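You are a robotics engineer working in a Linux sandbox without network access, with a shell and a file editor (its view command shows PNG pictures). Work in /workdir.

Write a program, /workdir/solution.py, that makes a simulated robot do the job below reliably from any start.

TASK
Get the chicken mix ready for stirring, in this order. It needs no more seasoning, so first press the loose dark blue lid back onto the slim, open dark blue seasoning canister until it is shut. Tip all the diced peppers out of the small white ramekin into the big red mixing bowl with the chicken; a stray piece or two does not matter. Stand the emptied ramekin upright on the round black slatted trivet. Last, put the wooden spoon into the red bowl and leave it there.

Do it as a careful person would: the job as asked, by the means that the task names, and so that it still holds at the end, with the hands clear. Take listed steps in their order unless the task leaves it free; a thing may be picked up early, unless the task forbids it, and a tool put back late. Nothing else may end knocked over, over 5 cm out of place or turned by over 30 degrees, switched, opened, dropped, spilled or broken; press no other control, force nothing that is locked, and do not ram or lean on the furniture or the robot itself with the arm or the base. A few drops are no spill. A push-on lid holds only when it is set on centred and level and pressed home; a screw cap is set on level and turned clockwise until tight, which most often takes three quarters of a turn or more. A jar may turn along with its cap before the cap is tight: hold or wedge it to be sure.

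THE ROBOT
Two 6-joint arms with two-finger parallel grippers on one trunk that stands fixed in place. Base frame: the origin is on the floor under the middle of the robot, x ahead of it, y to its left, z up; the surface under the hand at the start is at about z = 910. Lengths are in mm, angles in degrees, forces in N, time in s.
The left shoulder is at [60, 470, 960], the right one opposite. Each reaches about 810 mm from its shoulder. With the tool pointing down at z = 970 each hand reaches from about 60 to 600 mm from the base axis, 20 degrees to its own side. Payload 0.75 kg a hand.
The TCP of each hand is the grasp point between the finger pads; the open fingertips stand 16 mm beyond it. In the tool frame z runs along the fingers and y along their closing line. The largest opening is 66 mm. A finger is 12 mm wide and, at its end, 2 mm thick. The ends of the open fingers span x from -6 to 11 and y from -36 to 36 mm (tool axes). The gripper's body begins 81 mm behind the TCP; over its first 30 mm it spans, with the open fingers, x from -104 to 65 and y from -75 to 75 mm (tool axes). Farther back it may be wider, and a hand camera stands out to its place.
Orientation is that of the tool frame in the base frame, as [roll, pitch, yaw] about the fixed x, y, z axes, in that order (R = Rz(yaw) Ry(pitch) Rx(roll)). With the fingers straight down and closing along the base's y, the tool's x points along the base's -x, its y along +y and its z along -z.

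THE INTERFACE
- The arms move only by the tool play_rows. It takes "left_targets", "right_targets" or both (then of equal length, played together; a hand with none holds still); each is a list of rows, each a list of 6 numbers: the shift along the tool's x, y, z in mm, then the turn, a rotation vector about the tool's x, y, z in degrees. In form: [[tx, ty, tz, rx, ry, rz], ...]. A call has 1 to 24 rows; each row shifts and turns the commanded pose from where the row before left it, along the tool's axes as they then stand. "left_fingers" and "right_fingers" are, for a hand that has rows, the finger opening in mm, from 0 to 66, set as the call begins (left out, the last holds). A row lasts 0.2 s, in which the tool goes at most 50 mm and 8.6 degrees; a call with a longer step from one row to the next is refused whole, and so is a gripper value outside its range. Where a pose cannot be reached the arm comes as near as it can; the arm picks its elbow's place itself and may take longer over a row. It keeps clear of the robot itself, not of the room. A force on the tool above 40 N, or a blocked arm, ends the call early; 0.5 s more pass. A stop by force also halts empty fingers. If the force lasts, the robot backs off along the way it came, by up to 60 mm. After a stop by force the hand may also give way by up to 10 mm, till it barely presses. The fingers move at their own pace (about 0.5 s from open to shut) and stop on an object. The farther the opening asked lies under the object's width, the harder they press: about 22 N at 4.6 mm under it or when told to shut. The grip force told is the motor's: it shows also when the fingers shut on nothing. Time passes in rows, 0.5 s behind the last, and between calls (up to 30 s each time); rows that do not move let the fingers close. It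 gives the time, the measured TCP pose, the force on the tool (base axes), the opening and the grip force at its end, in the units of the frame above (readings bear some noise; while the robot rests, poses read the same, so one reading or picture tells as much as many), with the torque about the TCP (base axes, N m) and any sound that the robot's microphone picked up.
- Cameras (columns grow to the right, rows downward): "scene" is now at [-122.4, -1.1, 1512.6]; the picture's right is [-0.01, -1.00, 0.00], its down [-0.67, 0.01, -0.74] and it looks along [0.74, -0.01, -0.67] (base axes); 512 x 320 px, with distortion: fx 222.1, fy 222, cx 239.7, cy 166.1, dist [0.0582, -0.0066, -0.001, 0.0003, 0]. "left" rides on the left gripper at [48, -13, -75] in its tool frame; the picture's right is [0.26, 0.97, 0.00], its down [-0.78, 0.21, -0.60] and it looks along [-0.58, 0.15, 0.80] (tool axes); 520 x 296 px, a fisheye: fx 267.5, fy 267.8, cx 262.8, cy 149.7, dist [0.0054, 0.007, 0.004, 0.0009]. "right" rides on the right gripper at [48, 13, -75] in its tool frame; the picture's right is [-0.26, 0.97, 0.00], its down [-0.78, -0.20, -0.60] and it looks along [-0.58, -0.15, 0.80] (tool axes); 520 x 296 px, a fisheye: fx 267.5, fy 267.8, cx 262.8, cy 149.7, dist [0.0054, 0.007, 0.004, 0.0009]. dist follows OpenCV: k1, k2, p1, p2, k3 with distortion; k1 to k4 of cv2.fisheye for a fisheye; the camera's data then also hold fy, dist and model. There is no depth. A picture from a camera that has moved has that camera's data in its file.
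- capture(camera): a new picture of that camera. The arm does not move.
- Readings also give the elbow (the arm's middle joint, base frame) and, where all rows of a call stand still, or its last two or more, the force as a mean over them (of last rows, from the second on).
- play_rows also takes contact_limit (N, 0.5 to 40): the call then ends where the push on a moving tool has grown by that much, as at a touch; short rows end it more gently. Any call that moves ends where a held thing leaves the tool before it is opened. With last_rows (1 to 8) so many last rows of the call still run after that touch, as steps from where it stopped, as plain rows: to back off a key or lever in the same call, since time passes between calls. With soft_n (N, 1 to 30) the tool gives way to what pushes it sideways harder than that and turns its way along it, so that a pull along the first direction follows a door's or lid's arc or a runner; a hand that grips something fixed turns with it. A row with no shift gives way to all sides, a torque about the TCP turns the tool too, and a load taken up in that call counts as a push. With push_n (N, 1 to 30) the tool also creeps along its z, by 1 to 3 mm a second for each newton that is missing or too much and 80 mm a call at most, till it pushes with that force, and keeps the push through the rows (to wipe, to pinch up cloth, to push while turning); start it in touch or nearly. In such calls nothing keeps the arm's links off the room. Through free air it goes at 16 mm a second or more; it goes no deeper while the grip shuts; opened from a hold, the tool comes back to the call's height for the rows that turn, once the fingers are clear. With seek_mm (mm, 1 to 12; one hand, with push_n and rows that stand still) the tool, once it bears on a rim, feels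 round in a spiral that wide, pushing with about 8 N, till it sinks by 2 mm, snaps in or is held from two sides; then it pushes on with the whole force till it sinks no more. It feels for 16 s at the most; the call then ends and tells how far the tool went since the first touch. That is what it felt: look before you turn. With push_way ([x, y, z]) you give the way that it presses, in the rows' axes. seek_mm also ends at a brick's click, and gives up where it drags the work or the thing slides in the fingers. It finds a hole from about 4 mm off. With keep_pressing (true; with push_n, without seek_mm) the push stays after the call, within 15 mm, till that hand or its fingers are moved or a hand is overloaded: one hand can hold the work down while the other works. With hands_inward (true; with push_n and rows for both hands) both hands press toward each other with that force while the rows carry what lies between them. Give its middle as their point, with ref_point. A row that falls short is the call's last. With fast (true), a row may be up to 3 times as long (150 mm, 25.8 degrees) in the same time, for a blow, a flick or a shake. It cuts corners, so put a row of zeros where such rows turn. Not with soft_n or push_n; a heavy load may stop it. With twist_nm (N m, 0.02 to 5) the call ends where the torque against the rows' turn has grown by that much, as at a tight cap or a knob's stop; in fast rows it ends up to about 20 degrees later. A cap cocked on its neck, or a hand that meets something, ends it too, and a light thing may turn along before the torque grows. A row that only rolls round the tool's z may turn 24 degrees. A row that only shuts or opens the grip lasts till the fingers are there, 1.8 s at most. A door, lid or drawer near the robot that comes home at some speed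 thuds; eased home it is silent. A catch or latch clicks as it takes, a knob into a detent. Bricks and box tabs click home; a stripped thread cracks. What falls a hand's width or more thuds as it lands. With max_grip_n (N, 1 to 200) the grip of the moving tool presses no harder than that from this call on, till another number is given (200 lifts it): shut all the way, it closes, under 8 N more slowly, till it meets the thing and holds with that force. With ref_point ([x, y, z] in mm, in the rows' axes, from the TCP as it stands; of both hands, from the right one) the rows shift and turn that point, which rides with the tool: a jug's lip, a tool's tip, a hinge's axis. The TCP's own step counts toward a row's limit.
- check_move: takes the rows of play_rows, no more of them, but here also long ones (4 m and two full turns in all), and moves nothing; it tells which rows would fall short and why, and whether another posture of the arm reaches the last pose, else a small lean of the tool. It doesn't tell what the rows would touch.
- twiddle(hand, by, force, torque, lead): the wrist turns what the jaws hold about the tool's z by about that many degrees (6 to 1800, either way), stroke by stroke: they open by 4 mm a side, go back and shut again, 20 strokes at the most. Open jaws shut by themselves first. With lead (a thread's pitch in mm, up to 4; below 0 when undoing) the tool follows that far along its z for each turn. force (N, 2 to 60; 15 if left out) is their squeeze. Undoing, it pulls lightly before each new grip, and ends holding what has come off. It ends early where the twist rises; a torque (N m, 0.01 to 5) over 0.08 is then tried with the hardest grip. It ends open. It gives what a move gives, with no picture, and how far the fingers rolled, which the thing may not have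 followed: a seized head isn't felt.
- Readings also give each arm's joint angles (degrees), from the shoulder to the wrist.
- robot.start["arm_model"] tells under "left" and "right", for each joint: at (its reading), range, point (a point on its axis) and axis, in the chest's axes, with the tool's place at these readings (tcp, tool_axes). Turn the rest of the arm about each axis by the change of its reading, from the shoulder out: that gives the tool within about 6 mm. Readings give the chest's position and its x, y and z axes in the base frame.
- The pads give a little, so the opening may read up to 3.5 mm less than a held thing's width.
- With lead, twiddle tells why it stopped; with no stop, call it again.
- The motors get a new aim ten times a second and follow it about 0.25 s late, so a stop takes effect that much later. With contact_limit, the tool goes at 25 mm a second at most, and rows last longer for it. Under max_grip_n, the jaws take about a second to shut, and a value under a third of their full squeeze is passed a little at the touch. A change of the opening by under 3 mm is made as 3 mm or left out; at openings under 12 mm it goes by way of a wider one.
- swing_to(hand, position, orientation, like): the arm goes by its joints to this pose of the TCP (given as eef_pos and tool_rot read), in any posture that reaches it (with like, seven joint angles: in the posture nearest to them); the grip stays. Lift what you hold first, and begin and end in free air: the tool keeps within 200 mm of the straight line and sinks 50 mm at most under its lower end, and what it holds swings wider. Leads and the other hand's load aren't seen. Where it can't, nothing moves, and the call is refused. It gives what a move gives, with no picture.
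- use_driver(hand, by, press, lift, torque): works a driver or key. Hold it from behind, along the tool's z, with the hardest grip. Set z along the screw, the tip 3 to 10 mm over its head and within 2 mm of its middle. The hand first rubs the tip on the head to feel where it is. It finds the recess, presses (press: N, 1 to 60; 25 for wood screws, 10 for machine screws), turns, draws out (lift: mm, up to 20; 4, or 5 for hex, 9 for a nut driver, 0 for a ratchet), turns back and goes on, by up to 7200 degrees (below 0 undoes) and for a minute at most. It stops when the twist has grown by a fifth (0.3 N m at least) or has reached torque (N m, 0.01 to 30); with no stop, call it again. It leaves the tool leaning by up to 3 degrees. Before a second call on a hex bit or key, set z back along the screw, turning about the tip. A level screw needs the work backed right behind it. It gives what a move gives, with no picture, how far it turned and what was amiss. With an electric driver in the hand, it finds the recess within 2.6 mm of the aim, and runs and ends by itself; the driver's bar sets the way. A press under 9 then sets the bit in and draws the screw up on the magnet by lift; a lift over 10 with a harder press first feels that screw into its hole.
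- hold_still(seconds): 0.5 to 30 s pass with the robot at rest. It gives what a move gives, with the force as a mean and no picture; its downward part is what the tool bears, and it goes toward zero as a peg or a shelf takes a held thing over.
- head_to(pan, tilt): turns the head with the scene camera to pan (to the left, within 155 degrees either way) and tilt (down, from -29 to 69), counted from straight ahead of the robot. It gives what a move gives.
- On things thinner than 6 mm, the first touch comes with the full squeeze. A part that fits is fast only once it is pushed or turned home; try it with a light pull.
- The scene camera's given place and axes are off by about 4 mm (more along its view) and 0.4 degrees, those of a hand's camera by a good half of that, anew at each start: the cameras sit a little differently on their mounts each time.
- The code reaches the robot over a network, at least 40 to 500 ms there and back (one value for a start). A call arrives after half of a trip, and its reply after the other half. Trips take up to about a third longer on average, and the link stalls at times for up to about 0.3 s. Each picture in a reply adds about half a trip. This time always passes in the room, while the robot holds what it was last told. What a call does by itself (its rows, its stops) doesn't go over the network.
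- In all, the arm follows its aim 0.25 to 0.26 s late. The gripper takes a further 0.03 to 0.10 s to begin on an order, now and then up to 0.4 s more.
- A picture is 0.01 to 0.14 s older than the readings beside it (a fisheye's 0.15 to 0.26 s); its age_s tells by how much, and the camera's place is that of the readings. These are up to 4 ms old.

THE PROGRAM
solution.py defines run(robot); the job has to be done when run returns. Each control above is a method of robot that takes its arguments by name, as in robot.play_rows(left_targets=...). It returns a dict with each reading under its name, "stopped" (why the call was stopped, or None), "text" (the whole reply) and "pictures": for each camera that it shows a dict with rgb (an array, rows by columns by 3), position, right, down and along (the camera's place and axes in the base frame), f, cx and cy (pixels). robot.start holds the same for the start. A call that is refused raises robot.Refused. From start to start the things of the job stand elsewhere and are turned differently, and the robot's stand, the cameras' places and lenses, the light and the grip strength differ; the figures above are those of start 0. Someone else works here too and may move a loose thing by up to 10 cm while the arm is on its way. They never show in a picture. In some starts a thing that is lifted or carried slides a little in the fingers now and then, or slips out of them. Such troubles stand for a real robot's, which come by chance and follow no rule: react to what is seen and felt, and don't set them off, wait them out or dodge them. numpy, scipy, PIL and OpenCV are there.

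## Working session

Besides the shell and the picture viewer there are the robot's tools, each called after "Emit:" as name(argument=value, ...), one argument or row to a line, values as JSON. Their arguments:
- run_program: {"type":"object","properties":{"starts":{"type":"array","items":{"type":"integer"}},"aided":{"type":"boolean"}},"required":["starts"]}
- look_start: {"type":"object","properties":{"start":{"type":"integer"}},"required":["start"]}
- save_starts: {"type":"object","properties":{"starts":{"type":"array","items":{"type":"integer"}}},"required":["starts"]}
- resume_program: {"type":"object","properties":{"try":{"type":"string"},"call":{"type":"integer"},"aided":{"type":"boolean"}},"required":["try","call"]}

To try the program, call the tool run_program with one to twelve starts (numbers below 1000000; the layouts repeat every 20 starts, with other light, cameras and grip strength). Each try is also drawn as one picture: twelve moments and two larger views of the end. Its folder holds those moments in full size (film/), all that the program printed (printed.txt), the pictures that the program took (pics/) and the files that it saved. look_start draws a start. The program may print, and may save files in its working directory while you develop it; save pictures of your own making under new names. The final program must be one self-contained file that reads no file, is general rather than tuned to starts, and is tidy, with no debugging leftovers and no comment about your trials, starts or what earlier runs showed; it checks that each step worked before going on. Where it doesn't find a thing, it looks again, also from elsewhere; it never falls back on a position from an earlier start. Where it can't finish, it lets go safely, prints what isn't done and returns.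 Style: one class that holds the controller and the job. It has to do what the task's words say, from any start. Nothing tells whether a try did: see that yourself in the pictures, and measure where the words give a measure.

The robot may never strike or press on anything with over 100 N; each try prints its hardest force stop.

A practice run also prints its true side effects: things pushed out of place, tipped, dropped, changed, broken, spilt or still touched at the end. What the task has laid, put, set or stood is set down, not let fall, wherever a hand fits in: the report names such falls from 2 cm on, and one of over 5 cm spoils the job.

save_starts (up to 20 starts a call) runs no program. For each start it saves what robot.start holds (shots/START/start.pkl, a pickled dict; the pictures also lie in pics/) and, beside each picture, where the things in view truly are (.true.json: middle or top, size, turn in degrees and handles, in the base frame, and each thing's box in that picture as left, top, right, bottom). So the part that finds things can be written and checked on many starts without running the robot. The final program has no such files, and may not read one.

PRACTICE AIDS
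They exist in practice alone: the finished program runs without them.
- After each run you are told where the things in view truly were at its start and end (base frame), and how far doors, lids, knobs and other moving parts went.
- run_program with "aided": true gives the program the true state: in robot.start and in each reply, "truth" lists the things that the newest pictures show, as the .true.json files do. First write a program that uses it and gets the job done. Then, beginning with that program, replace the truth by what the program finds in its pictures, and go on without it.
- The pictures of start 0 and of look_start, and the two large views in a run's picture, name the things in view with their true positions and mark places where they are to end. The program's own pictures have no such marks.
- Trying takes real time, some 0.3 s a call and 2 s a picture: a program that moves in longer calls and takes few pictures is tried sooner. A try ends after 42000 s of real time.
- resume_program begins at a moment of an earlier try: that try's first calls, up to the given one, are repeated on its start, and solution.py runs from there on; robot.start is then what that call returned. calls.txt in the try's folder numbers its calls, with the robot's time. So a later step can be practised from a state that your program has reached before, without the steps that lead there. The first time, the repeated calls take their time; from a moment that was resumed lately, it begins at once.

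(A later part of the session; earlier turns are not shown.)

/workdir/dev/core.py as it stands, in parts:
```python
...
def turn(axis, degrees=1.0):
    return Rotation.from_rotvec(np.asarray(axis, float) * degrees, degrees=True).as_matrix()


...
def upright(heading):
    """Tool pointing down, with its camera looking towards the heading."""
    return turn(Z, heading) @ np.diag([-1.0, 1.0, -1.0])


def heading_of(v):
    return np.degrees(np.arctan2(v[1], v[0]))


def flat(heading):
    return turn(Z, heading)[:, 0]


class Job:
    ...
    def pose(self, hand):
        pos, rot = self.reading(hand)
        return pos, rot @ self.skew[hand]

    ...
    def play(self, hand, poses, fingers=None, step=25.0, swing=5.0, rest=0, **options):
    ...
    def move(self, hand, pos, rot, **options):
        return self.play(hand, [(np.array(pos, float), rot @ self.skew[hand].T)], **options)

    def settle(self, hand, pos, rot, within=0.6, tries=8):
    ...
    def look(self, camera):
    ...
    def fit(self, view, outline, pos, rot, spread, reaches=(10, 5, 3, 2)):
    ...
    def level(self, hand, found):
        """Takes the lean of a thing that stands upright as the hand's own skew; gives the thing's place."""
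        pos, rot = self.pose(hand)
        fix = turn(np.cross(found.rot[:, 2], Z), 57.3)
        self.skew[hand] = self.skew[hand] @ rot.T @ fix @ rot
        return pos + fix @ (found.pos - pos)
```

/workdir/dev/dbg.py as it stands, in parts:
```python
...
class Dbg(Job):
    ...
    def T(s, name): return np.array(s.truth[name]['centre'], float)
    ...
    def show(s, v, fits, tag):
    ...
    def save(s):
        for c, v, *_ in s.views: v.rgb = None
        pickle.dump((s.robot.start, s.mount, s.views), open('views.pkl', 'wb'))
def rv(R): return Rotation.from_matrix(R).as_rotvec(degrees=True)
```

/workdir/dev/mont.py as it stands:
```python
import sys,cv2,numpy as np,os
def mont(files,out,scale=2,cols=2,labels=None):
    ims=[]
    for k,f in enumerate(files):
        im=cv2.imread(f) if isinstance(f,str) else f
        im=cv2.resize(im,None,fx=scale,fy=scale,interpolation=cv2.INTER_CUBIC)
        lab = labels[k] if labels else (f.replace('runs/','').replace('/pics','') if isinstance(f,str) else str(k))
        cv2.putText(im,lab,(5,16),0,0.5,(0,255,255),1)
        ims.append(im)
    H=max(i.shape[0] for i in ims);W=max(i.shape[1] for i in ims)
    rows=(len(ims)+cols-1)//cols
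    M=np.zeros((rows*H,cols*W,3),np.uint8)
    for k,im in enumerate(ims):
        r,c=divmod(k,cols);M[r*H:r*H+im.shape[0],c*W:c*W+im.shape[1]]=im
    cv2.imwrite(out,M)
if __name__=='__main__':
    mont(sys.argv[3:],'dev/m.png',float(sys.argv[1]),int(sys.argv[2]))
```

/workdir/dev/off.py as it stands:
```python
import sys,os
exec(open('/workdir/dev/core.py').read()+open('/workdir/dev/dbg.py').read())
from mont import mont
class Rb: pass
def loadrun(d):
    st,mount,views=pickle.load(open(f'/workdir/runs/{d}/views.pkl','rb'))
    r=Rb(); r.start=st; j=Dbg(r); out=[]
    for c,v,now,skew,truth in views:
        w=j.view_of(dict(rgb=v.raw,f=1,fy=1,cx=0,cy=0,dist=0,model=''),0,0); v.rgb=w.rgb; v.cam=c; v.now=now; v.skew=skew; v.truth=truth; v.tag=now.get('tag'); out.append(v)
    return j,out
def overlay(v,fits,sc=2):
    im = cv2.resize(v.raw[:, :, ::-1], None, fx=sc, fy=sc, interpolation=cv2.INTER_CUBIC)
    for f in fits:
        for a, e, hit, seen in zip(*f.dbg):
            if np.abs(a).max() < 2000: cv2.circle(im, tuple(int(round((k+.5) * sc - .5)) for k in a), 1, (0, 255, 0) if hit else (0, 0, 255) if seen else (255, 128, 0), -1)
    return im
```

Emit:
run_program(
  starts=[0,6],
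  aided=true,
)

```text
start 0: the program ran to its end; ended at 128 s after 110 calls; force stops 0; side effects: seasoning can was pushed out of place; picture: runs/006_start0/film.png
truly, at the start (base frame, mm): seasoning canister middle [400.0, -280.0, 965.0], turned -90.0 degrees; ramekin middle [360.0, 190.0, 939.0], turned -90.0 degrees; mixing bowl middle [400.0, -50.0, 966.0], turned -90.0 degrees; trivet middle [340.0, 360.0, 919.0], turned -90.0 degrees; wooden spoon middle [537.0, -345.0, 922.0], turned -89.0 degrees; canister lid middle [340.0, -380.0, 914.0], turned -90.0 degrees; spoon rest middle [537.0, -335.0, 917.0], turned -89.0 degrees; top worktop unit drawer middle [458.0, 370.0, 780.0], slid to 0.0 (shut 0.0, open 475.0)
truly, at the end (base frame, mm): seasoning canister middle [399.0, -308.0, 965.0], turned 153.0 degrees; ramekin middle [360.0, 190.0, 939.0], turned -90.0 degrees; mixing bowl middle [400.0, -50.0, 966.0], turned -90.0 degrees; trivet middle [340.0, 360.0, 919.0], turned -90.0 degrees; wooden spoon middle [537.0, -345.0, 922.0], turned -89.0 degrees; canister lid middle [367.0, -374.0, 914.0], turned -89.0 degrees; spoon rest middle [537.0, -335.0, 917.0], turned -89.0 degrees; top worktop unit drawer middle [458.0, 370.0, 780.0], slid to 0.0 (shut 0.0, open 475.0)
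truly, parts that move: top worktop unit drawer slides from 0 (shut) to 475 (open) mm: 0 at the start, 0 to 0 on the way, 0 at the end; right pan cupboard door turns from 0 (shut) to 108 (open) degrees: 0 at the start, 0 to 0 on the way, 0 at the end
 -8.6] w 0.0 g 0.5
      miss [ 0.  -0.1  0.4]
set -1.5 1.0 3 t=85 pos [ 384.7 -280.8 1038.8] lead [0.5 1.6 2.4] F [ 1.8 -0.1  2. ] w 0.0 g 0.5
      miss [0.6 0.8 0.2]
set -3.0 1.7 3 t=89 pos [ 383.4 -281.6 1035.6] lead [2.2 1.4 4.9] F [-6.6 -3.2 -4.4] w 0.0 g 0.8
      miss [-0.7  0.  -1.5]
set in hand [-14.1   1.5  20.6] up [1.2 0.4] match 0.22 w 0.0 g 0.8 true [ 367. -374.  914.] 0 [ 400. -280.  965.]
lid-can [ -1.3   0.5 104.6]
open in hand [-14.6   1.3  20.2] up [1.5 0.4] match 0.09 w 49.9 g 0.1 true [ 367. -374.  914.] 0 [ 390. -289.  969.]
lid-can [ -0.    0.8 106.1]
on [ -1.5  -1.5 106.7] skew [ 1.5  1.3 -0.1] match 0.18 seen 1.00
{'name': 'canister lid', 'centre': [367.0, -374.0, 914.0], 'size': [70.0, 70.0, 7.0], 'yaw': -89.0, 'tilt': 0, 'foot_top_z': [910.0, 917.0]}
press      t=110 pos [ 401.6 -279.  1046.2] lead [-0.3  0.6  5.3] F [3.  1.9 2.2] w 0.0 g 16.3
press      t=111 pos [ 402.2 -278.6 1046.5] lead [-0.9  0.2  3. ] F [4.6 2.2 4.1] w 0.0 g 15.7
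press      t=112 pos [ 402.1 -278.7 1044.9] lead [-0.8  0.3  2.6] F [8.8 3.7 7.8] w 0.0 g 15.6
press      t=113 pos [ 402.2 -278.5 1043. ] lead [-0.9  0.1  2.5] F [8.8 4.3 6.7] w 0.0 g 15.7
press      t=114 pos [ 402.  -278.6 1041.2] lead [-0.7  0.2  2.3] F [7.9 3.5 7.6] w 0.0 g 15.7
press      t=115 pos [ 402.1 -278.5 1039.8] lead [-0.8  0.1  1.7] F [8.3 3.3 6.3] w 0.0 g 15.5
press      t=116 pos [ 402.3 -278.7 1038.2] lead [-1.   0.3  1.3] F [7.8 4.2 6.7] w 0.0 g 16.2
press      t=118 pos [ 401.8 -278.5 1036. ] lead [-0.5  0.1  1.5] F [13.   6.3 11.7] w 0.0 g 15.7
press      t=118 pos [ 402.1 -278.3 1035.7] lead [-0.8 -0.1 -0.2] F [12.8  8.4 15.3] w 0.0 g 16.0
press      t=120 pos [ 401.8 -278.4 1035.6] lead [-0.5 -0.  -2.1] F [13.8  8.  15.3] w 0.0 g 16.1
press      t=121 pos [ 402.3 -277.7 1035.5] lead [-1.  -0.7 -4. ] F [10.4  6.6 15.2] w 0.0 g 16.1
press      t=122 pos [ 402.8 -277.2 1035.4] lead [-1.5 -1.2 -5.9] F [11.6  7.9 20.1] w 0.0 g 15.8
press      t=123 pos [ 402.9 -277.  1035.2] lead [-1.6 -1.4 -7.7] F [11.7  6.4 21.4] w 0.0 g 16.1
press      t=124 pos [ 402.7 -277.  1035.1] lead [-1.4 -1.4 -9.6] F [11.2  5.6 22.1] w 0.0 g 16.3
after [  3.   -1.5 103.4] skew [ 1.5  1.3 -0.1] match 0.08 seen 1.00
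{'name': 'canister lid', 'centre': [367.0, -374.0, 914.0], 'size': [70.0, 70.0, 7.0], 'yaw': -89.0, 'tilt': 0, 'foot_top_z': [910.0, 917.0]} {'name': 'seasoning canister', 'centre': [399.0, -308.0, 965.0], 'size': [65.0, 65.0, 110.0], 'yaw': 153.0, 'tilt': 0, 'foot_top_z': [910.0, 1020.0]}

start 6: the program ran to its end; ended at 87 s after 98 calls; force stops 0; side effects: none; picture: runs/006_start6/film.png
truly, at the start (base frame, mm): seasoning canister middle [400.0, -280.0, 965.0], turned -90.0 degrees; ramekin middle [360.0, 190.0, 939.0], turned -90.0 degrees; mixing bowl middle [400.0, -50.0, 966.0], turned -90.0 degrees; trivet middle [340.0, 360.0, 919.0], turned -90.0 degrees; wooden spoon middle [537.0, -345.0, 922.0], turned -89.0 degrees; canister lid middle [340.0, -380.0, 914.0], turned -90.0 degrees; spoon rest middle [537.0, -335.0, 917.0], turned -89.0 degrees; top worktop unit drawer middle [458.0, 370.0, 780.0], slid to 0.0 (shut 0.0, open 475.0)
truly, at the end (base frame, mm): seasoning canister middle [377.0, -278.0, 965.0], turned -63.0 degrees; ramekin middle [360.0, 190.0, 939.0], turned -90.0 degrees; mixing bowl middle [400.0, -50.0, 966.0], turned -90.0 degrees; trivet middle [340.0, 360.0, 919.0], turned -90.0 degrees; wooden spoon middle [537.0, -345.0, 922.0], turned -89.0 degrees; canister lid middle [466.0, -300.0, 922.0], turned -100.0 degrees; spoon rest middle [537.0, -335.0, 917.0], turned -89.0 degrees; top worktop unit drawer middle [458.0, 370.0, 780.0], slid to 0.0 (shut 0.0, open 475.0)
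truly, parts that move: top worktop unit drawer slides from 0 (shut) to 475 (open) mm: 0 at the start, 0 to 0 on the way, 0 at the end; right pan cupboard door turns from 0 (shut) to 108 (open) degrees: 0 at the start, 0 to 0 on the way, 0 at the end
0.2  1.1]
set -1.5 0.5 3 t=61 pos [ 386.4 -286.4 1036.4] lead [0.4 0.  1.8] F [-9.3 -4.7 -8.7] w 0.0 g 8.8
      miss [-0.   0.3 -0.4]
set -3.0 0.2 2 t=62 pos [ 386.3 -286.6 1035.2] lead [-0.5  1.5  2.6] F [-6.9 -5.2 -7.4] w 0.0 g 8.7
      miss [-0.1  0.1 -0.1]
set in hand [-16.   -0.1  18.6] up [ 0.3 -0.5] match 0.38 w 0.0 g 8.7 true [ 467. -300.  922.] 165 [ 400. -280.  965.]
lid-can [ -0.    0.4 106.5]
open in hand [-16.6   1.   19.3] up [0.2 0. ] match 0.05 w 66.0 g 0.0 true [ 466. -300.  922.] 165 [ 378. -278.  965.]
lid-can [  0.3   1.7 106.8]
on [  3.4  -0.2 103.5] skew [-1.6 -1.3 -1.6] match 0.11 seen 1.00
{'name': 'canister lid', 'centre': [466.0, -300.0, 922.0], 'size': [70.0, 70.0, 7.0], 'yaw': -100.0, 'tilt': 165, 'foot_top_z': [908.0, 936.0]}
press      t=72 pos [ 409.2 -283.9 1040.9] lead [ 0.7 -0.7 -6. ] F [1.9 1.4 6.7] w 0.0 g 25.9
press      t=73 pos [ 409.  -284.2 1039.1] lead [ 0.9 -0.4 -6.2] F [1.5 2.4 6.8] w 0.0 g 25.8
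press      t=74 pos [ 409.2 -284.2 1037.3] lead [ 0.7 -0.4 -6.4] F [1.1 1.1 5.7] w 0.0 g 25.7
press      t=75 pos [ 409.6 -284.1 1035.7] lead [ 0.3 -0.5 -6.8] F [ 1.9  1.2 11.9] w 0.0 g 26.0
press      t=76 pos [ 409.8 -284.4 1035.2] lead [ 0.1 -0.2 -8.3] F [2.5 2.1 7.1] w 0.0 g 26.2
press      t=76 pos [ 411.  -284.  1034.8] lead [-1.1 -0.6 -9.9] F [ 8.   4.4 17. ] w 0.0 g 25.5
press      t=77 pos [ 411.5 -283.9 1034.5] lead [ -1.6  -0.7 -11.6] F [ 9.6  4.2 19.5] w 0.0 g 25.5
press      t=78 pos [ 412.1 -284.1 1034.6] lead [ -2.2  -0.5 -13.7] F [ 9.9  5.3 21.1] w 0.0 g 26.1
press      t=79 pos [ 411.8 -284.3 1034.5] lead [ -1.9  -0.3 -15.6] F [10.   4.6 23.1] w 0.0 g 26.1
press      t=80 pos [ 412.3 -284.1 1034.4] lead [ -2.4  -0.5 -17.5] F [ 9.5  5.1 24.6] w 0.0 g 26.0
press      t=80 pos [ 412.5 -284.1 1034.2] lead [ -2.6  -0.5 -19.3] F [ 9.7  4.3 26.1] w 0.0 g 26.3
press      t=81 pos [ 413.  -283.7 1033.9] lead [ -3.1  -0.9 -21. ] F [11.5  4.5 28.9] w 0.0 g 26.0
press      t=82 pos [ 413.2 -283.7 1033.7] lead [ -3.3  -0.9 -22.8] F [12.   6.2 31.5] w 0.0 g 25.9
press      t=83 pos [ 414.3 -284.  1033.6] lead [ -4.4  -0.6 -24.7] F [10.   4.8 32.6] w 0.0 g 25.7
after [  0.2  -1.6 108.6] skew [-1.6 -1.3 -1.6] match 0.12 seen 0.98
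{'name': 'canister lid', 'centre': [466.0, -300.0, 922.0], 'size': [70.0, 70.0, 7.0], 'yaw': -100.0, 'tilt': 165, 'foot_top_z': [908.0, 936.0]} {'name': 'seasoning canister', 'centre': [377.0, -278.0, 965.0], 'size': [65.0, 65.0, 110.0], 'yaw': -63.0, 'tilt': 0, 'foot_top_z': [910.0, 1020.0]}
```

```bash
cd /workdir; for s in 0 6; do head -24 runs/006_start$s/printed.txt | cut -c1-150 | grep -v miss; echo; done
```

```text
can [-1.2  1.3  0.4] skew [ 2.1 -0.4  0. ] match 0.83 seen 1.00
can [-2.   1.7 -0.3] skew [1.9 0.3 0. ] match 0.93 seen 1.00
can [-1.8  1.9  0.4] skew [ 2.1  0.  -0.5] match 0.94 seen 1.00
lid [-0.8  1.8 -2.7] skew [ 1.6  1.5 -0.5] match 1.00 seen 1.00
lid [-0.6  1.5 -1.3] skew [ 1.5  1.3 -0.5] match 0.99 seen 1.00
skew [ 1.5  1.3 -0.1]
down 1.2 4 t=32 pos [ 317.6 -383.4  932.2] lead [1.4 0.7 6.1] F [ 7.3  3.  -3.8] w 65.9 g 0.1
down 0.8 1 t=33 pos [ 318.3 -382.3  928.7] lead [-2.   0.4 -3.4] F [0.7 0.  8.3] w 65.9 g 0.1
down 1.7 4 t=38 pos [ 322.6 -381.9  926.5] lead [-0.5  0.2  5.8] F [11.   5.3 -1.6] w 65.9 g 0.1
down 0.6 2 t=40 pos [ 328.9 -381.   928.4] lead [2.6 1.7 0.8] F [-12.8  -5.3  -3.7] w 65.9 g 0.1
shut in hand [-14.2   0.1  19. ] up [-0.  0.] match 0.03 w 0.0 g 1.3 true [ 367. -374.  914.] 0 [ 400. -280.  965.]
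lift in hand [-14.2   0.1  19. ] up [-0.  0.] match 0.00 w 0.0 g 0.5 true [ 367. -374.  914.] 0 [ 400. -280.  965.]
held in hand [-14.6   0.9  19. ] up [0. 0.] match 0.08 w 0.0 g 0.9 true [ 367. -374.  914.] 0 [ 400. -280.  965.]
cres [-3.   1.8  0.4] skew [ 1.5  1.3 -0.1] match 0.95 seen 0.42
held in hand [-14.5   1.1  19.7] up [0.6 0.2] match 0.14 w 0.0 g 0.9 true [ 367. -374.  914.] 0 [ 400. -280.  965.]
cres [-2.7  1.9  0.9] skew [ 1.5  1.3 -0.1] match 1.00 seen 0.21
set 15.0 1.5 3 t=68 pos [ 385.4 -282.4 1055.1] lead [ 0.8  0.5 11.3] F [ 4.9  2.7 -2.9] w 0.0 g 0.9
set 8.0 0.8 3 t=72 pos [ 383.8 -282.2 1047.7] lead [2.5 2.5 4.6] F [-8.9 -6.8 -7.9] w 0.0 g 0.7
set 4.0 0.9 3 t=76 pos [ 384.7 -281.6 1043.5] lead [1.1 0.5 8.6] F [-7.8 -3.2 -8.5] w 0.0 g 0.8
set 2.0 1.6 3 t=80 pos [ 384.1 -281.7 1040.5] lead [2.  0.3 9.5] F [-4.5 -2.4 -8.6] w 0.0 g 0.5

can [ 4.2 -7.1 -0.5] skew [-1.1 -2.2  0. ] match 0.62 seen 1.00
can [ 2.9 -4.6 -0.9] skew [-1.8 -2.3 -0. ] match 0.89 seen 1.00
can [ 2.1 -4.2  0.1] skew [-1.4 -1.7 -2.5] match 0.87 seen 1.00
lid [ 2.4 -2.1 -3.7] skew [-1.8 -1.1 -2.5] match 1.00 seen 1.00
lid [ 2.5 -2.9 -2.7] skew [-1.6 -1.3 -2.5] match 0.97 seen 1.00
skew [-1.6 -1.3 -1.6]
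down 0.8 4 t=24 pos [ 320.  -386.9  930.6] lead [1.3 0.7 5.1] F [ 0.5 -2.5 -5.4] w 66.0 g 0.0
down 0.7 3 t=27 pos [ 320.5 -387.4  926.2] lead [1.5 2.  0.5] F [-3.8 -6.5  0.3] w 65.6 g 0.0
down 0.2 2 t=28 pos [ 325.8 -386.1  926.7] lead [ 2.2 -0.4  0. ] F [-9.5 -1.8 -1.5] w 66.0 g 0.1
down 0.6 2 t=30 pos [ 331.7 -385.2  926.2] lead [ 0.7  0.8 -1.2] F [-4.8 -2.9  1.3] w 66.0 g 0.0
shut in hand [-15.   -0.4  18.4] up [ 0.4 -0.3] match 0.99 w 63.8 g 8.7 true [ 345. -379.  914.] 0 [ 400. -280.  965.]
lift in hand [-15.2  -0.5  18.3] up [ 0.  -0.6] match 0.98 w 63.8 g 8.7 true [ 343. -379.  935.] 1 [ 400. -280.  965.]
   STOP play_rows stopped in row 5 (right hand): the held thing left the tool; the commanded pose is now the measured one
held in hand [-15.9  -0.2  18.2] up [-0.1 -0.5] match 0.04 w 32.0 g 0.1 true [ 475. -300.  923.] 163 [ 400. -280.  965.]
cres [ 1.8 -4.4  0.2] skew [-1.6 -1.3 -1.6] match 0.92 seen 0.44
held in hand [-15.8  -0.3  18.2] up [-0.1 -0.5] match 0.05 w 0.0 g 8.6 true [ 469. -300.  922.] 165 [ 400. -280.  965.]
cres [ 1.9 -4.4  0.3] skew [-1.6 -1.3 -1.6] match 0.82 seen 0.23
set 15.0 0.7 3 t=47 pos [ 386.4 -286.8 1054. ] lead [ 1.6  0.4 -1.8] F [-11.8  -5.9  -7.2] w 0.0 g 8.2
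set 8.0 0.3 2 t=48 pos [ 386.3 -286.5 1046.1] lead [ 1.2  1.6 -0.4] F [-8.5 -7.  -6.1] w 0.0 g 8.2
set 4.0 0.3 3 t=52 pos [ 386.6 -286.8 1042.5] lead [ 1.   2.5 -1. ] F [-10.8  -7.3  -6.2] w 0.0 g 8.1
set 2.0 0.6 3 t=55 pos [ 386.5 -286.1 1040.4] lead [-0.7 -0.2 -2.2] F [5.5 4.1 6.9] w 0.0 g 7.9
```

```bash
cd /workdir/dev; cat >> dbg.py <<'EOF'
import builtins
def print(*a):
    with open('log.txt', 'a') as f: builtins.print(*a, file=f)
EOF
sed -i 's/^from mont import mont/from mont import mont\nprint=builtins.print/' off.py
cat > common.py <<'EOF'

class E(Dbg):
    h = 'right'
    def fix(j, outline, c, tilt, reaches, tag, zs=10, c0=None):
        h = j.h; v = j.look(h)
        hh = 110 if outline == j.can_outline else 58 if outline == j.ramekin_outline else 0
        f = j.fit(v, lambda e: [(a, b - hh * Z, c_) for a, b, c_ in outline(e + hh * Z)], c + hh * Z, np.eye(3), [10, 10, zs, tilt, tilt, .01], reaches)
        c = j.level(h, f) - hh * Z; j.show(v, [f], tag)
        if c0 is not None: print(tag, c - c0, 'skew', rv(j.skew[h]), 'match %.2f seen %.2f' % (f.match, f.seen))
        return c
    def yaw(j, a, b):
        (p1, c1), (p2, c2) = a, b; h = j.h
        d = heading_of(p2 - p1) - heading_of((c1 - p1) - (c2 - p2)); d = (d + 180) % 360 - 180
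        P, Q = j.pose(h); j.skew[h] = j.skew[h] @ Q.T @ turn(Z, d) @ Q
        return P + turn(Z, d) @ (c2 - P)
    def inhand(j, tag, v=None):
        h = j.h; v = v or j.look(h); P, Q = j.pose(h)
        f = j.fit(v, j.lid_outline, P + Q @ j.c, Q @ j.r, [3, 3, 3, 3, 3, .01], (8, 4, 3, 2)); j.show(v, [f], tag)
        j.c = Q.T @ (f.pos - P); j.r = Q.T @ f.rot
        print(tag, j.c, 'up', j.r[:2, 2] * 57.3, 'm %.2f' % f.match, 'w', j.now[h + '_width'], 'g', j.now[h + '_finger_force'], 'true', j.T('canister lid'), j.truth['canister lid']['tilt'], 'z %.1f' % P[2])
        return f.match > .4
    def go(j, p, R, w=1.5, n=4, **k): j.move(j.h, p, R, **k); return j.settle(j.h, p, R, w, n)
    def find_lid(j, hd):
        h = j.h; R = upright(hd); fw = flat(hd); j.look('scene')
        lid = j.T('canister lid'); lid[2] = 910; lid0 = lid.copy()
        j.go(lid - 70 * fw + 70 * Z, R, fingers=66); lid = j.fix(j.lid_outline, lid, 3, (20, 12, 6, 3, 2), 'lid'); a = (j.pose(h)[0], lid)
        j.go(lid - 24 * fw + 32 * Z, R); lid = j.fix(j.lid_outline, lid, 1, (8, 5, 3, 2), 'lid', c0=lid0); lid = j.yaw(a, (j.pose(h)[0], lid))
        return lid
EOF
cat > e4.py <<'EOF'

def run(robot):
    j = E(robot); h = 'right'
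    hd = 0; R = upright(hd); fw = flat(hd)
    home = j.T('canister lid') * [1, 1, 0] + [-30, -80, 0]
    for force in (1.5, 3, 5):
        print('--- force', force)
        lid = j.find_lid(hd)
        for back, up in ((22, 20), (16, 19), (10, 19)):
            e = j.settle(h, lid - back * fw + up * Z, R, 0.8, 4)
        j.c = np.array([-14, 0, 19.]); j.r = np.diag([-1., 1, -1]); j.inhand('open')
        j.play(h, [j.aim[h]], fingers=0, rest=6, max_grip_n=force)
        if not j.inhand('shut'): j.move(h, j.pose(h)[0] + 50 * Z, R); continue
        p = j.pose(h)[0]; q = home + (p[2] + 30) * Z
        ok = not j.move(h, p + 30 * Z, R, step=8) and j.inhand('lift')
        for step in (8, 16, 30):
            ok = ok and not j.play(h, [(x, R @ j.skew[h].T) for x in (q, q + 100 * Z, q, q - 60 * Y)], step=step) and j.inhand('speed %d' % step)
        if ok:
            j.go(q - 28 * Z, R, 1, step=8); j.play(h, [j.aim[h]], fingers=66, rest=2); j.move(h, q - 15 * fw, R, step=8)
    j.save()
EOF
cat core.py dbg.py common.py e4.py > ../solution.py
```

```text
(no output)
```

Emit:
run_program(
  starts=[0,6,3],
  aided=true,
)

```text
start 0: the program ran to its end; ended at 113 s after 82 calls; force stops 0; side effects: none; picture: runs/007_start0/film.png
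truly, at the start (base frame, mm): seasoning canister middle [400.0, -280.0, 965.0], turned -90.0 degrees; ramekin middle [360.0, 190.0, 939.0], turned -90.0 degrees; mixing bowl middle [400.0, -50.0, 966.0], turned -90.0 degrees; trivet middle [340.0, 360.0, 919.0], turned -90.0 degrees; wooden spoon middle [537.0, -345.0, 922.0], turned -89.0 degrees; canister lid middle [340.0, -380.0, 914.0], turned -90.0 degrees; spoon rest middle [537.0, -335.0, 917.0], turned -89.0 degrees; top worktop unit drawer middle [458.0, 370.0, 780.0], slid to 0.0 (shut 0.0, open 475.0)
truly, at the end (base frame, mm): seasoning canister middle [400.0, -280.0, 965.0], turned -90.0 degrees; ramekin middle [360.0, 190.0, 939.0], turned -90.0 degrees; mixing bowl middle [400.0, -50.0, 966.0], turned -90.0 degrees; trivet middle [340.0, 360.0, 919.0], turned -90.0 degrees; wooden spoon middle [537.0, -345.0, 922.0], turned -89.0 degrees; canister lid middle [335.0, -462.0, 914.0], turned -71.0 degrees; spoon rest middle [537.0, -335.0, 917.0], turned -89.0 degrees; chip bowl middle [580.0, -750.0, 953.0], turned -90.0 degrees; top worktop unit drawer middle [458.0, 370.0, 780.0], slid to 0.0 (shut 0.0, open 475.0)
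truly, parts that move: top worktop unit drawer slides from 0 (shut) to 475 (open) mm: 0 at the start, 0 to 0 on the way, 0 at the end; right pan cupboard door turns from 0 (shut) to 108 (open) degrees: 0 at the start, 0 to 0 on the way, 0 at the end

start 6: the program ran to its end; ended at 91 s after 76 calls; force stops 0; side effects: none; picture: runs/007_start6/film.png
truly, at the start (base frame, mm): seasoning canister middle [400.0, -280.0, 965.0], turned -90.0 degrees; ramekin middle [360.0, 190.0, 939.0], turned -90.0 degrees; mixing bowl middle [400.0, -50.0, 966.0], turned -90.0 degrees; trivet middle [340.0, 360.0, 919.0], turned -90.0 degrees; wooden spoon middle [537.0, -345.0, 922.0], turned -89.0 degrees; canister lid middle [340.0, -380.0, 914.0], turned -90.0 degrees; spoon rest middle [537.0, -335.0, 917.0], turned -89.0 degrees; top worktop unit drawer middle [458.0, 370.0, 780.0], slid to 0.0 (shut 0.0, open 475.0)
truly, at the end (base frame, mm): seasoning canister middle [400.0, -280.0, 965.0], turned -90.0 degrees; ramekin middle [360.0, 190.0, 939.0], turned -90.0 degrees; mixing bowl middle [400.0, -50.0, 966.0], turned -90.0 degrees; trivet middle [340.0, 360.0, 919.0], turned -90.0 degrees; wooden spoon middle [537.0, -345.0, 922.0], turned -89.0 degrees; canister lid middle [335.0, -475.0, 914.0], turned -81.0 degrees; spoon rest middle [537.0, -335.0, 917.0], turned -89.0 degrees; chip bowl middle [580.0, -750.0, 953.0], turned -90.0 degrees; top worktop unit drawer middle [458.0, 370.0, 780.0], slid to 0.0 (shut 0.0, open 475.0)
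truly, parts that move: top worktop unit drawer slides from 0 (shut) to 475 (open) mm: 0 at the start, 0 to 0 on the way, 0 at the end; right pan cupboard door turns from 0 (shut) to 108 (open) degrees: 0 at the start, 0 to 0 on the way, 0 at the end

start 3: the program ran to its end; ended at 109 s after 91 calls; force stops 0; side effects: none; picture: runs/007_start3/film.png
truly, at the start (base frame, mm): seasoning canister middle [400.0, -280.0, 965.0], turned -90.0 degrees; ramekin middle [360.0, 190.0, 939.0], turned -90.0 degrees; mixing bowl middle [400.0, -50.0, 966.0], turned -90.0 degrees; trivet middle [340.0, 360.0, 919.0], turned -90.0 degrees; wooden spoon middle [537.0, -345.0, 922.0], turned -89.0 degrees; canister lid middle [340.0, -380.0, 914.0], turned -90.0 degrees; spoon rest middle [537.0, -335.0, 917.0], turned -89.0 degrees; top worktop unit drawer middle [458.0, 370.0, 780.0], slid to 0.0 (shut 0.0, open 475.0)
truly, at the end (base frame, mm): seasoning canister middle [400.0, -280.0, 965.0], turned -90.0 degrees; ramekin middle [360.0, 190.0, 939.0], turned -90.0 degrees; mixing bowl middle [400.0, -50.0, 966.0], turned -90.0 degrees; trivet middle [340.0, 360.0, 919.0], turned -90.0 degrees; wooden spoon middle [537.0, -345.0, 922.0], turned -89.0 degrees; canister lid middle [323.0, -456.0, 914.0], turned -84.0 degrees; spoon rest middle [537.0, -335.0, 917.0], turned -89.0 degrees; chip bowl middle [580.0, -750.0, 953.0], turned -90.0 degrees; top worktop unit drawer middle [458.0, 370.0, 780.0], slid to 0.0 (shut 0.0, open 475.0); right pan cupboard door middle [259.0, -503.0, 511.0], turned to 0.0 degrees (shut 0.0, open 108.0)
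truly, parts that move: top worktop unit drawer slides from 0 (shut) to 475 (open) mm: 0 at the start, 0 to 0 on the way, 0 at the end; right pan cupboard door turns from 0 (shut) to 108 (open) degrees: 0 at the start, 0 to 0 on the way, 0 at the end
```

```bash
cd /workdir; for d in runs/007_*; do echo $d; cut -c1-130 $d/log.txt | grep -v "^lid"; done
```

```text
runs/007_start0
--- force 1.5
open [-14.5  -0.   18.5] up [0.4 0. ] m 0.99 w 65.9 g 0.2 true [ 343. -380.  914.] 0 z 927.4
shut [-15.   -0.4  18.2] up [ 0.5 -0.1] m 0.97 w 64.8 g 2.7 true [ 343. -381.  914.] 0 z 926.8
lift [-13.6   0.3  18.6] up [1.1 0.1] m 0.16 w 63.8 g 0.1 true [ 340. -383.  914.] 0 z 947.3
--- force 3
open [-13.5  -0.2  18.8] up [0.1 0.4] m 0.98 w 65.9 g 0.0 true [ 344. -384.  914.] 0 z 927.5
shut [-13.6  -0.3  18.4] up [0.1 0.5] m 0.98 w 65.3 g 2.2 true [ 344. -384.  914.] 0 z 927.1
lift [-13.8  -0.5  17.9] up [ 0.2 -0.3] m 0.99 w 65.3 g 2.2 true [ 341. -386.  935.] 1 z 948.8
speed 8 [-13.6  -0.4  17.9] up [ 0.6 -0. ] m 0.99 w 65.3 g 2.3 true [ 319. -520.  944.] 1 z 957.7
speed 16 [-13.6  -0.4  18. ] up [ 0.6 -0.1] m 0.99 w 65.3 g 2.3 true [ 320. -519.  944.] 1 z 957.4
speed 30 [-13.6  -0.4  18. ] up [ 0.6 -0.1] m 0.99 w 65.3 g 2.3 true [ 322. -521.  945.] 1 z 958.4
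--- force 5
open [-12.8  -0.4  18.4] up [-0.   0.1] m 0.98 w 65.9 g 0.1 true [ 326. -461.  914.] 0 z 927.1
shut [-12.7  -0.4  18.7] up [-0.   0.1] m 1.00 w 65.4 g 4.5 true [ 327. -461.  914.] 0 z 927.6
lift [-12.8  -0.5  18.6] up [-0.3 -0.2] m 0.99 w 65.4 g 5.9 true [ 323. -463.  937.] 1 z 950.8
speed 8 [-12.5  -0.3  18.5] up [0.  0.3] m 0.99 w 65.4 g 5.5 true [ 318. -520.  945.] 0 z 959.0
   STOP play_rows stopped in row 16 (right hand): the held thing left the tool; the commanded pose is now the measured one
   TEXT ['heard: thud']
runs/007_start3
--- force 1.5
open [-14.2   0.3  17.7] up [0.2 0.1] m 0.86 w 66.0 g 0.1 true [ 345. -380.  914.] 0 z 926.6
shut [-14.4   0.1  17.6] up [0.  0.1] m 0.90 w 65.1 g 3.3 true [ 345. -380.  914.] 0 z 926.5
lift [-14.8  -0.   17.5] up [-0.1 -0.1] m 0.98 w 65.1 g 2.7 true [ 343. -381.  935.] 1 z 948.3
speed 8 [-14.5   0.   17.4] up [ 0.4 -0. ] m 0.99 w 65.1 g 3.2 true [ 325. -515.  946.] 3 z 958.5
speed 16 [-14.5   0.   17.4] up [ 0.4 -0. ] m 0.99 w 65.1 g 3.2 true [ 324. -515.  945.] 3 z 957.8
speed 30 [-14.5   0.   17.4] up [ 0.4 -0. ] m 0.99 w 65.1 g 2.7 true [ 326. -515.  945.] 3 z 957.8
--- force 3
open [-15.1   0.3  18.2] up [0.4 0.4] m 0.88 w 66.0 g 0.1 true [ 327. -456.  914.] 0 z 927.4
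shut [-17.7  -0.3  17.5] up [0.5 0.1] m 0.85 w 62.1 g 2.8 true [ 329. -457.  914.] 0 z 926.9
   STOP play_rows stopped in row 4 (right hand): the held thing left the tool; the commanded pose is now the measured one
--- force 5
open [-13.2   0.2  18.9] up [0.1 0.4] m 0.90 w 66.0 g 0.1 true [ 334. -457.  914.] 0 z 928.6
shut [-14.9  -0.   19. ] up [0.3 0.6] m 0.88 w 64.2 g 3.3 true [ 337. -457.  914.] 0 z 928.7
lift [-15.3  -0.1  19.1] up [-0.4  0.4] m 0.93 w 64.2 g 3.1 true [ 335. -457.  937.] 1 z 951.4
speed 8 [-14.8  -0.2  18.9] up [0.1 0.2] m 0.99 w 64.2 g 3.1 true [ 325. -517.  945.] 1 z 960.1
speed 16 [-14.9  -0.1  18.9] up [0.1 0.3] m 0.99 w 64.2 g 3.0 true [ 325. -516.  947.] 2 z 961.5
speed 30 [-14.8  -0.2  18.9] up [0.1 0.2] m 0.99 w 63.9 g 5.0 true [ 326. -516.  946.] 1 z 960.7
runs/007_start6
--- force 1.5
open [-12.8  -0.2  18.4] up [0.1 0.3] m 0.94 w 66.0 g 0.1 true [ 343. -380.  914.] 0 z 926.4
shut [-12.8  -0.2  18.8] up [0.1 0.4] m 0.95 w 65.6 g 3.1 true [ 345. -380.  914.] 0 z 926.9
lift [-13.   -0.4  18.8] up [-0.4 -0.1] m 0.98 w 65.6 g 2.6 true [ 344. -381.  937.] 1 z 949.9
speed 8 [-12.8  -0.2  18.8] up [-0.   0.3] m 1.00 w 65.6 g 3.6 true [ 320. -518.  944.] 1 z 956.9
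speed 16 [-12.8  -0.2  18.8] up [0.  0.4] m 1.00 w 65.6 g 2.7 true [ 322. -517.  946.] 1 z 958.9
speed 30 [-12.7  -0.2  18.7] up [-0.1  0.4] m 1.00 w 65.6 g 3.0 true [ 322. -517.  946.] 1 z 958.8
--- force 3
open [-14.7   0.2  18.4] up [ 0.4 -0. ] m 0.89 w 66.0 g 0.1 true [ 327. -459.  914.] 0 z 926.4
shut [-14.9  -0.1  18.3] up [ 0.3 -0. ] m 0.87 w 64.6 g 5.3 true [ 327. -459.  914.] 0 z 926.4
   STOP play_rows stopped in row 4 (right hand): the held thing left the tool; the commanded pose is now the measured one
--- force 5
open [-12.8  -0.2  18.8] up [0.1 0.4] m 0.88 w 66.0 g 0.7 true [ 326. -460.  914.] 0 z 927.0
shut [-12.9  -0.3  18.9] up [0.  0.2] m 0.92 w 65.5 g 5.6 true [ 326. -460.  914.] 0 z 927.0
lift [-13.1  -0.4  18.9] up [-0.4 -0.1] m 0.98 w 65.5 g 5.3 true [ 324. -460.  937.] 1 z 950.5
speed 8 [-12.8  -0.3  18.8] up [-0.1  0. ] m 1.00 w 65.5 g 5.9 true [ 320. -518.  945.] 0 z 957.9
speed 16 [-12.8  -0.3  18.7] up [-0.1  0.1] m 1.00 w 65.5 g 5.8 true [ 320. -518.  944.] 0 z 957.2
   STOP play_rows stopped in row 12 (right hand): the held thing left the tool; the commanded pose is now the measured one
```

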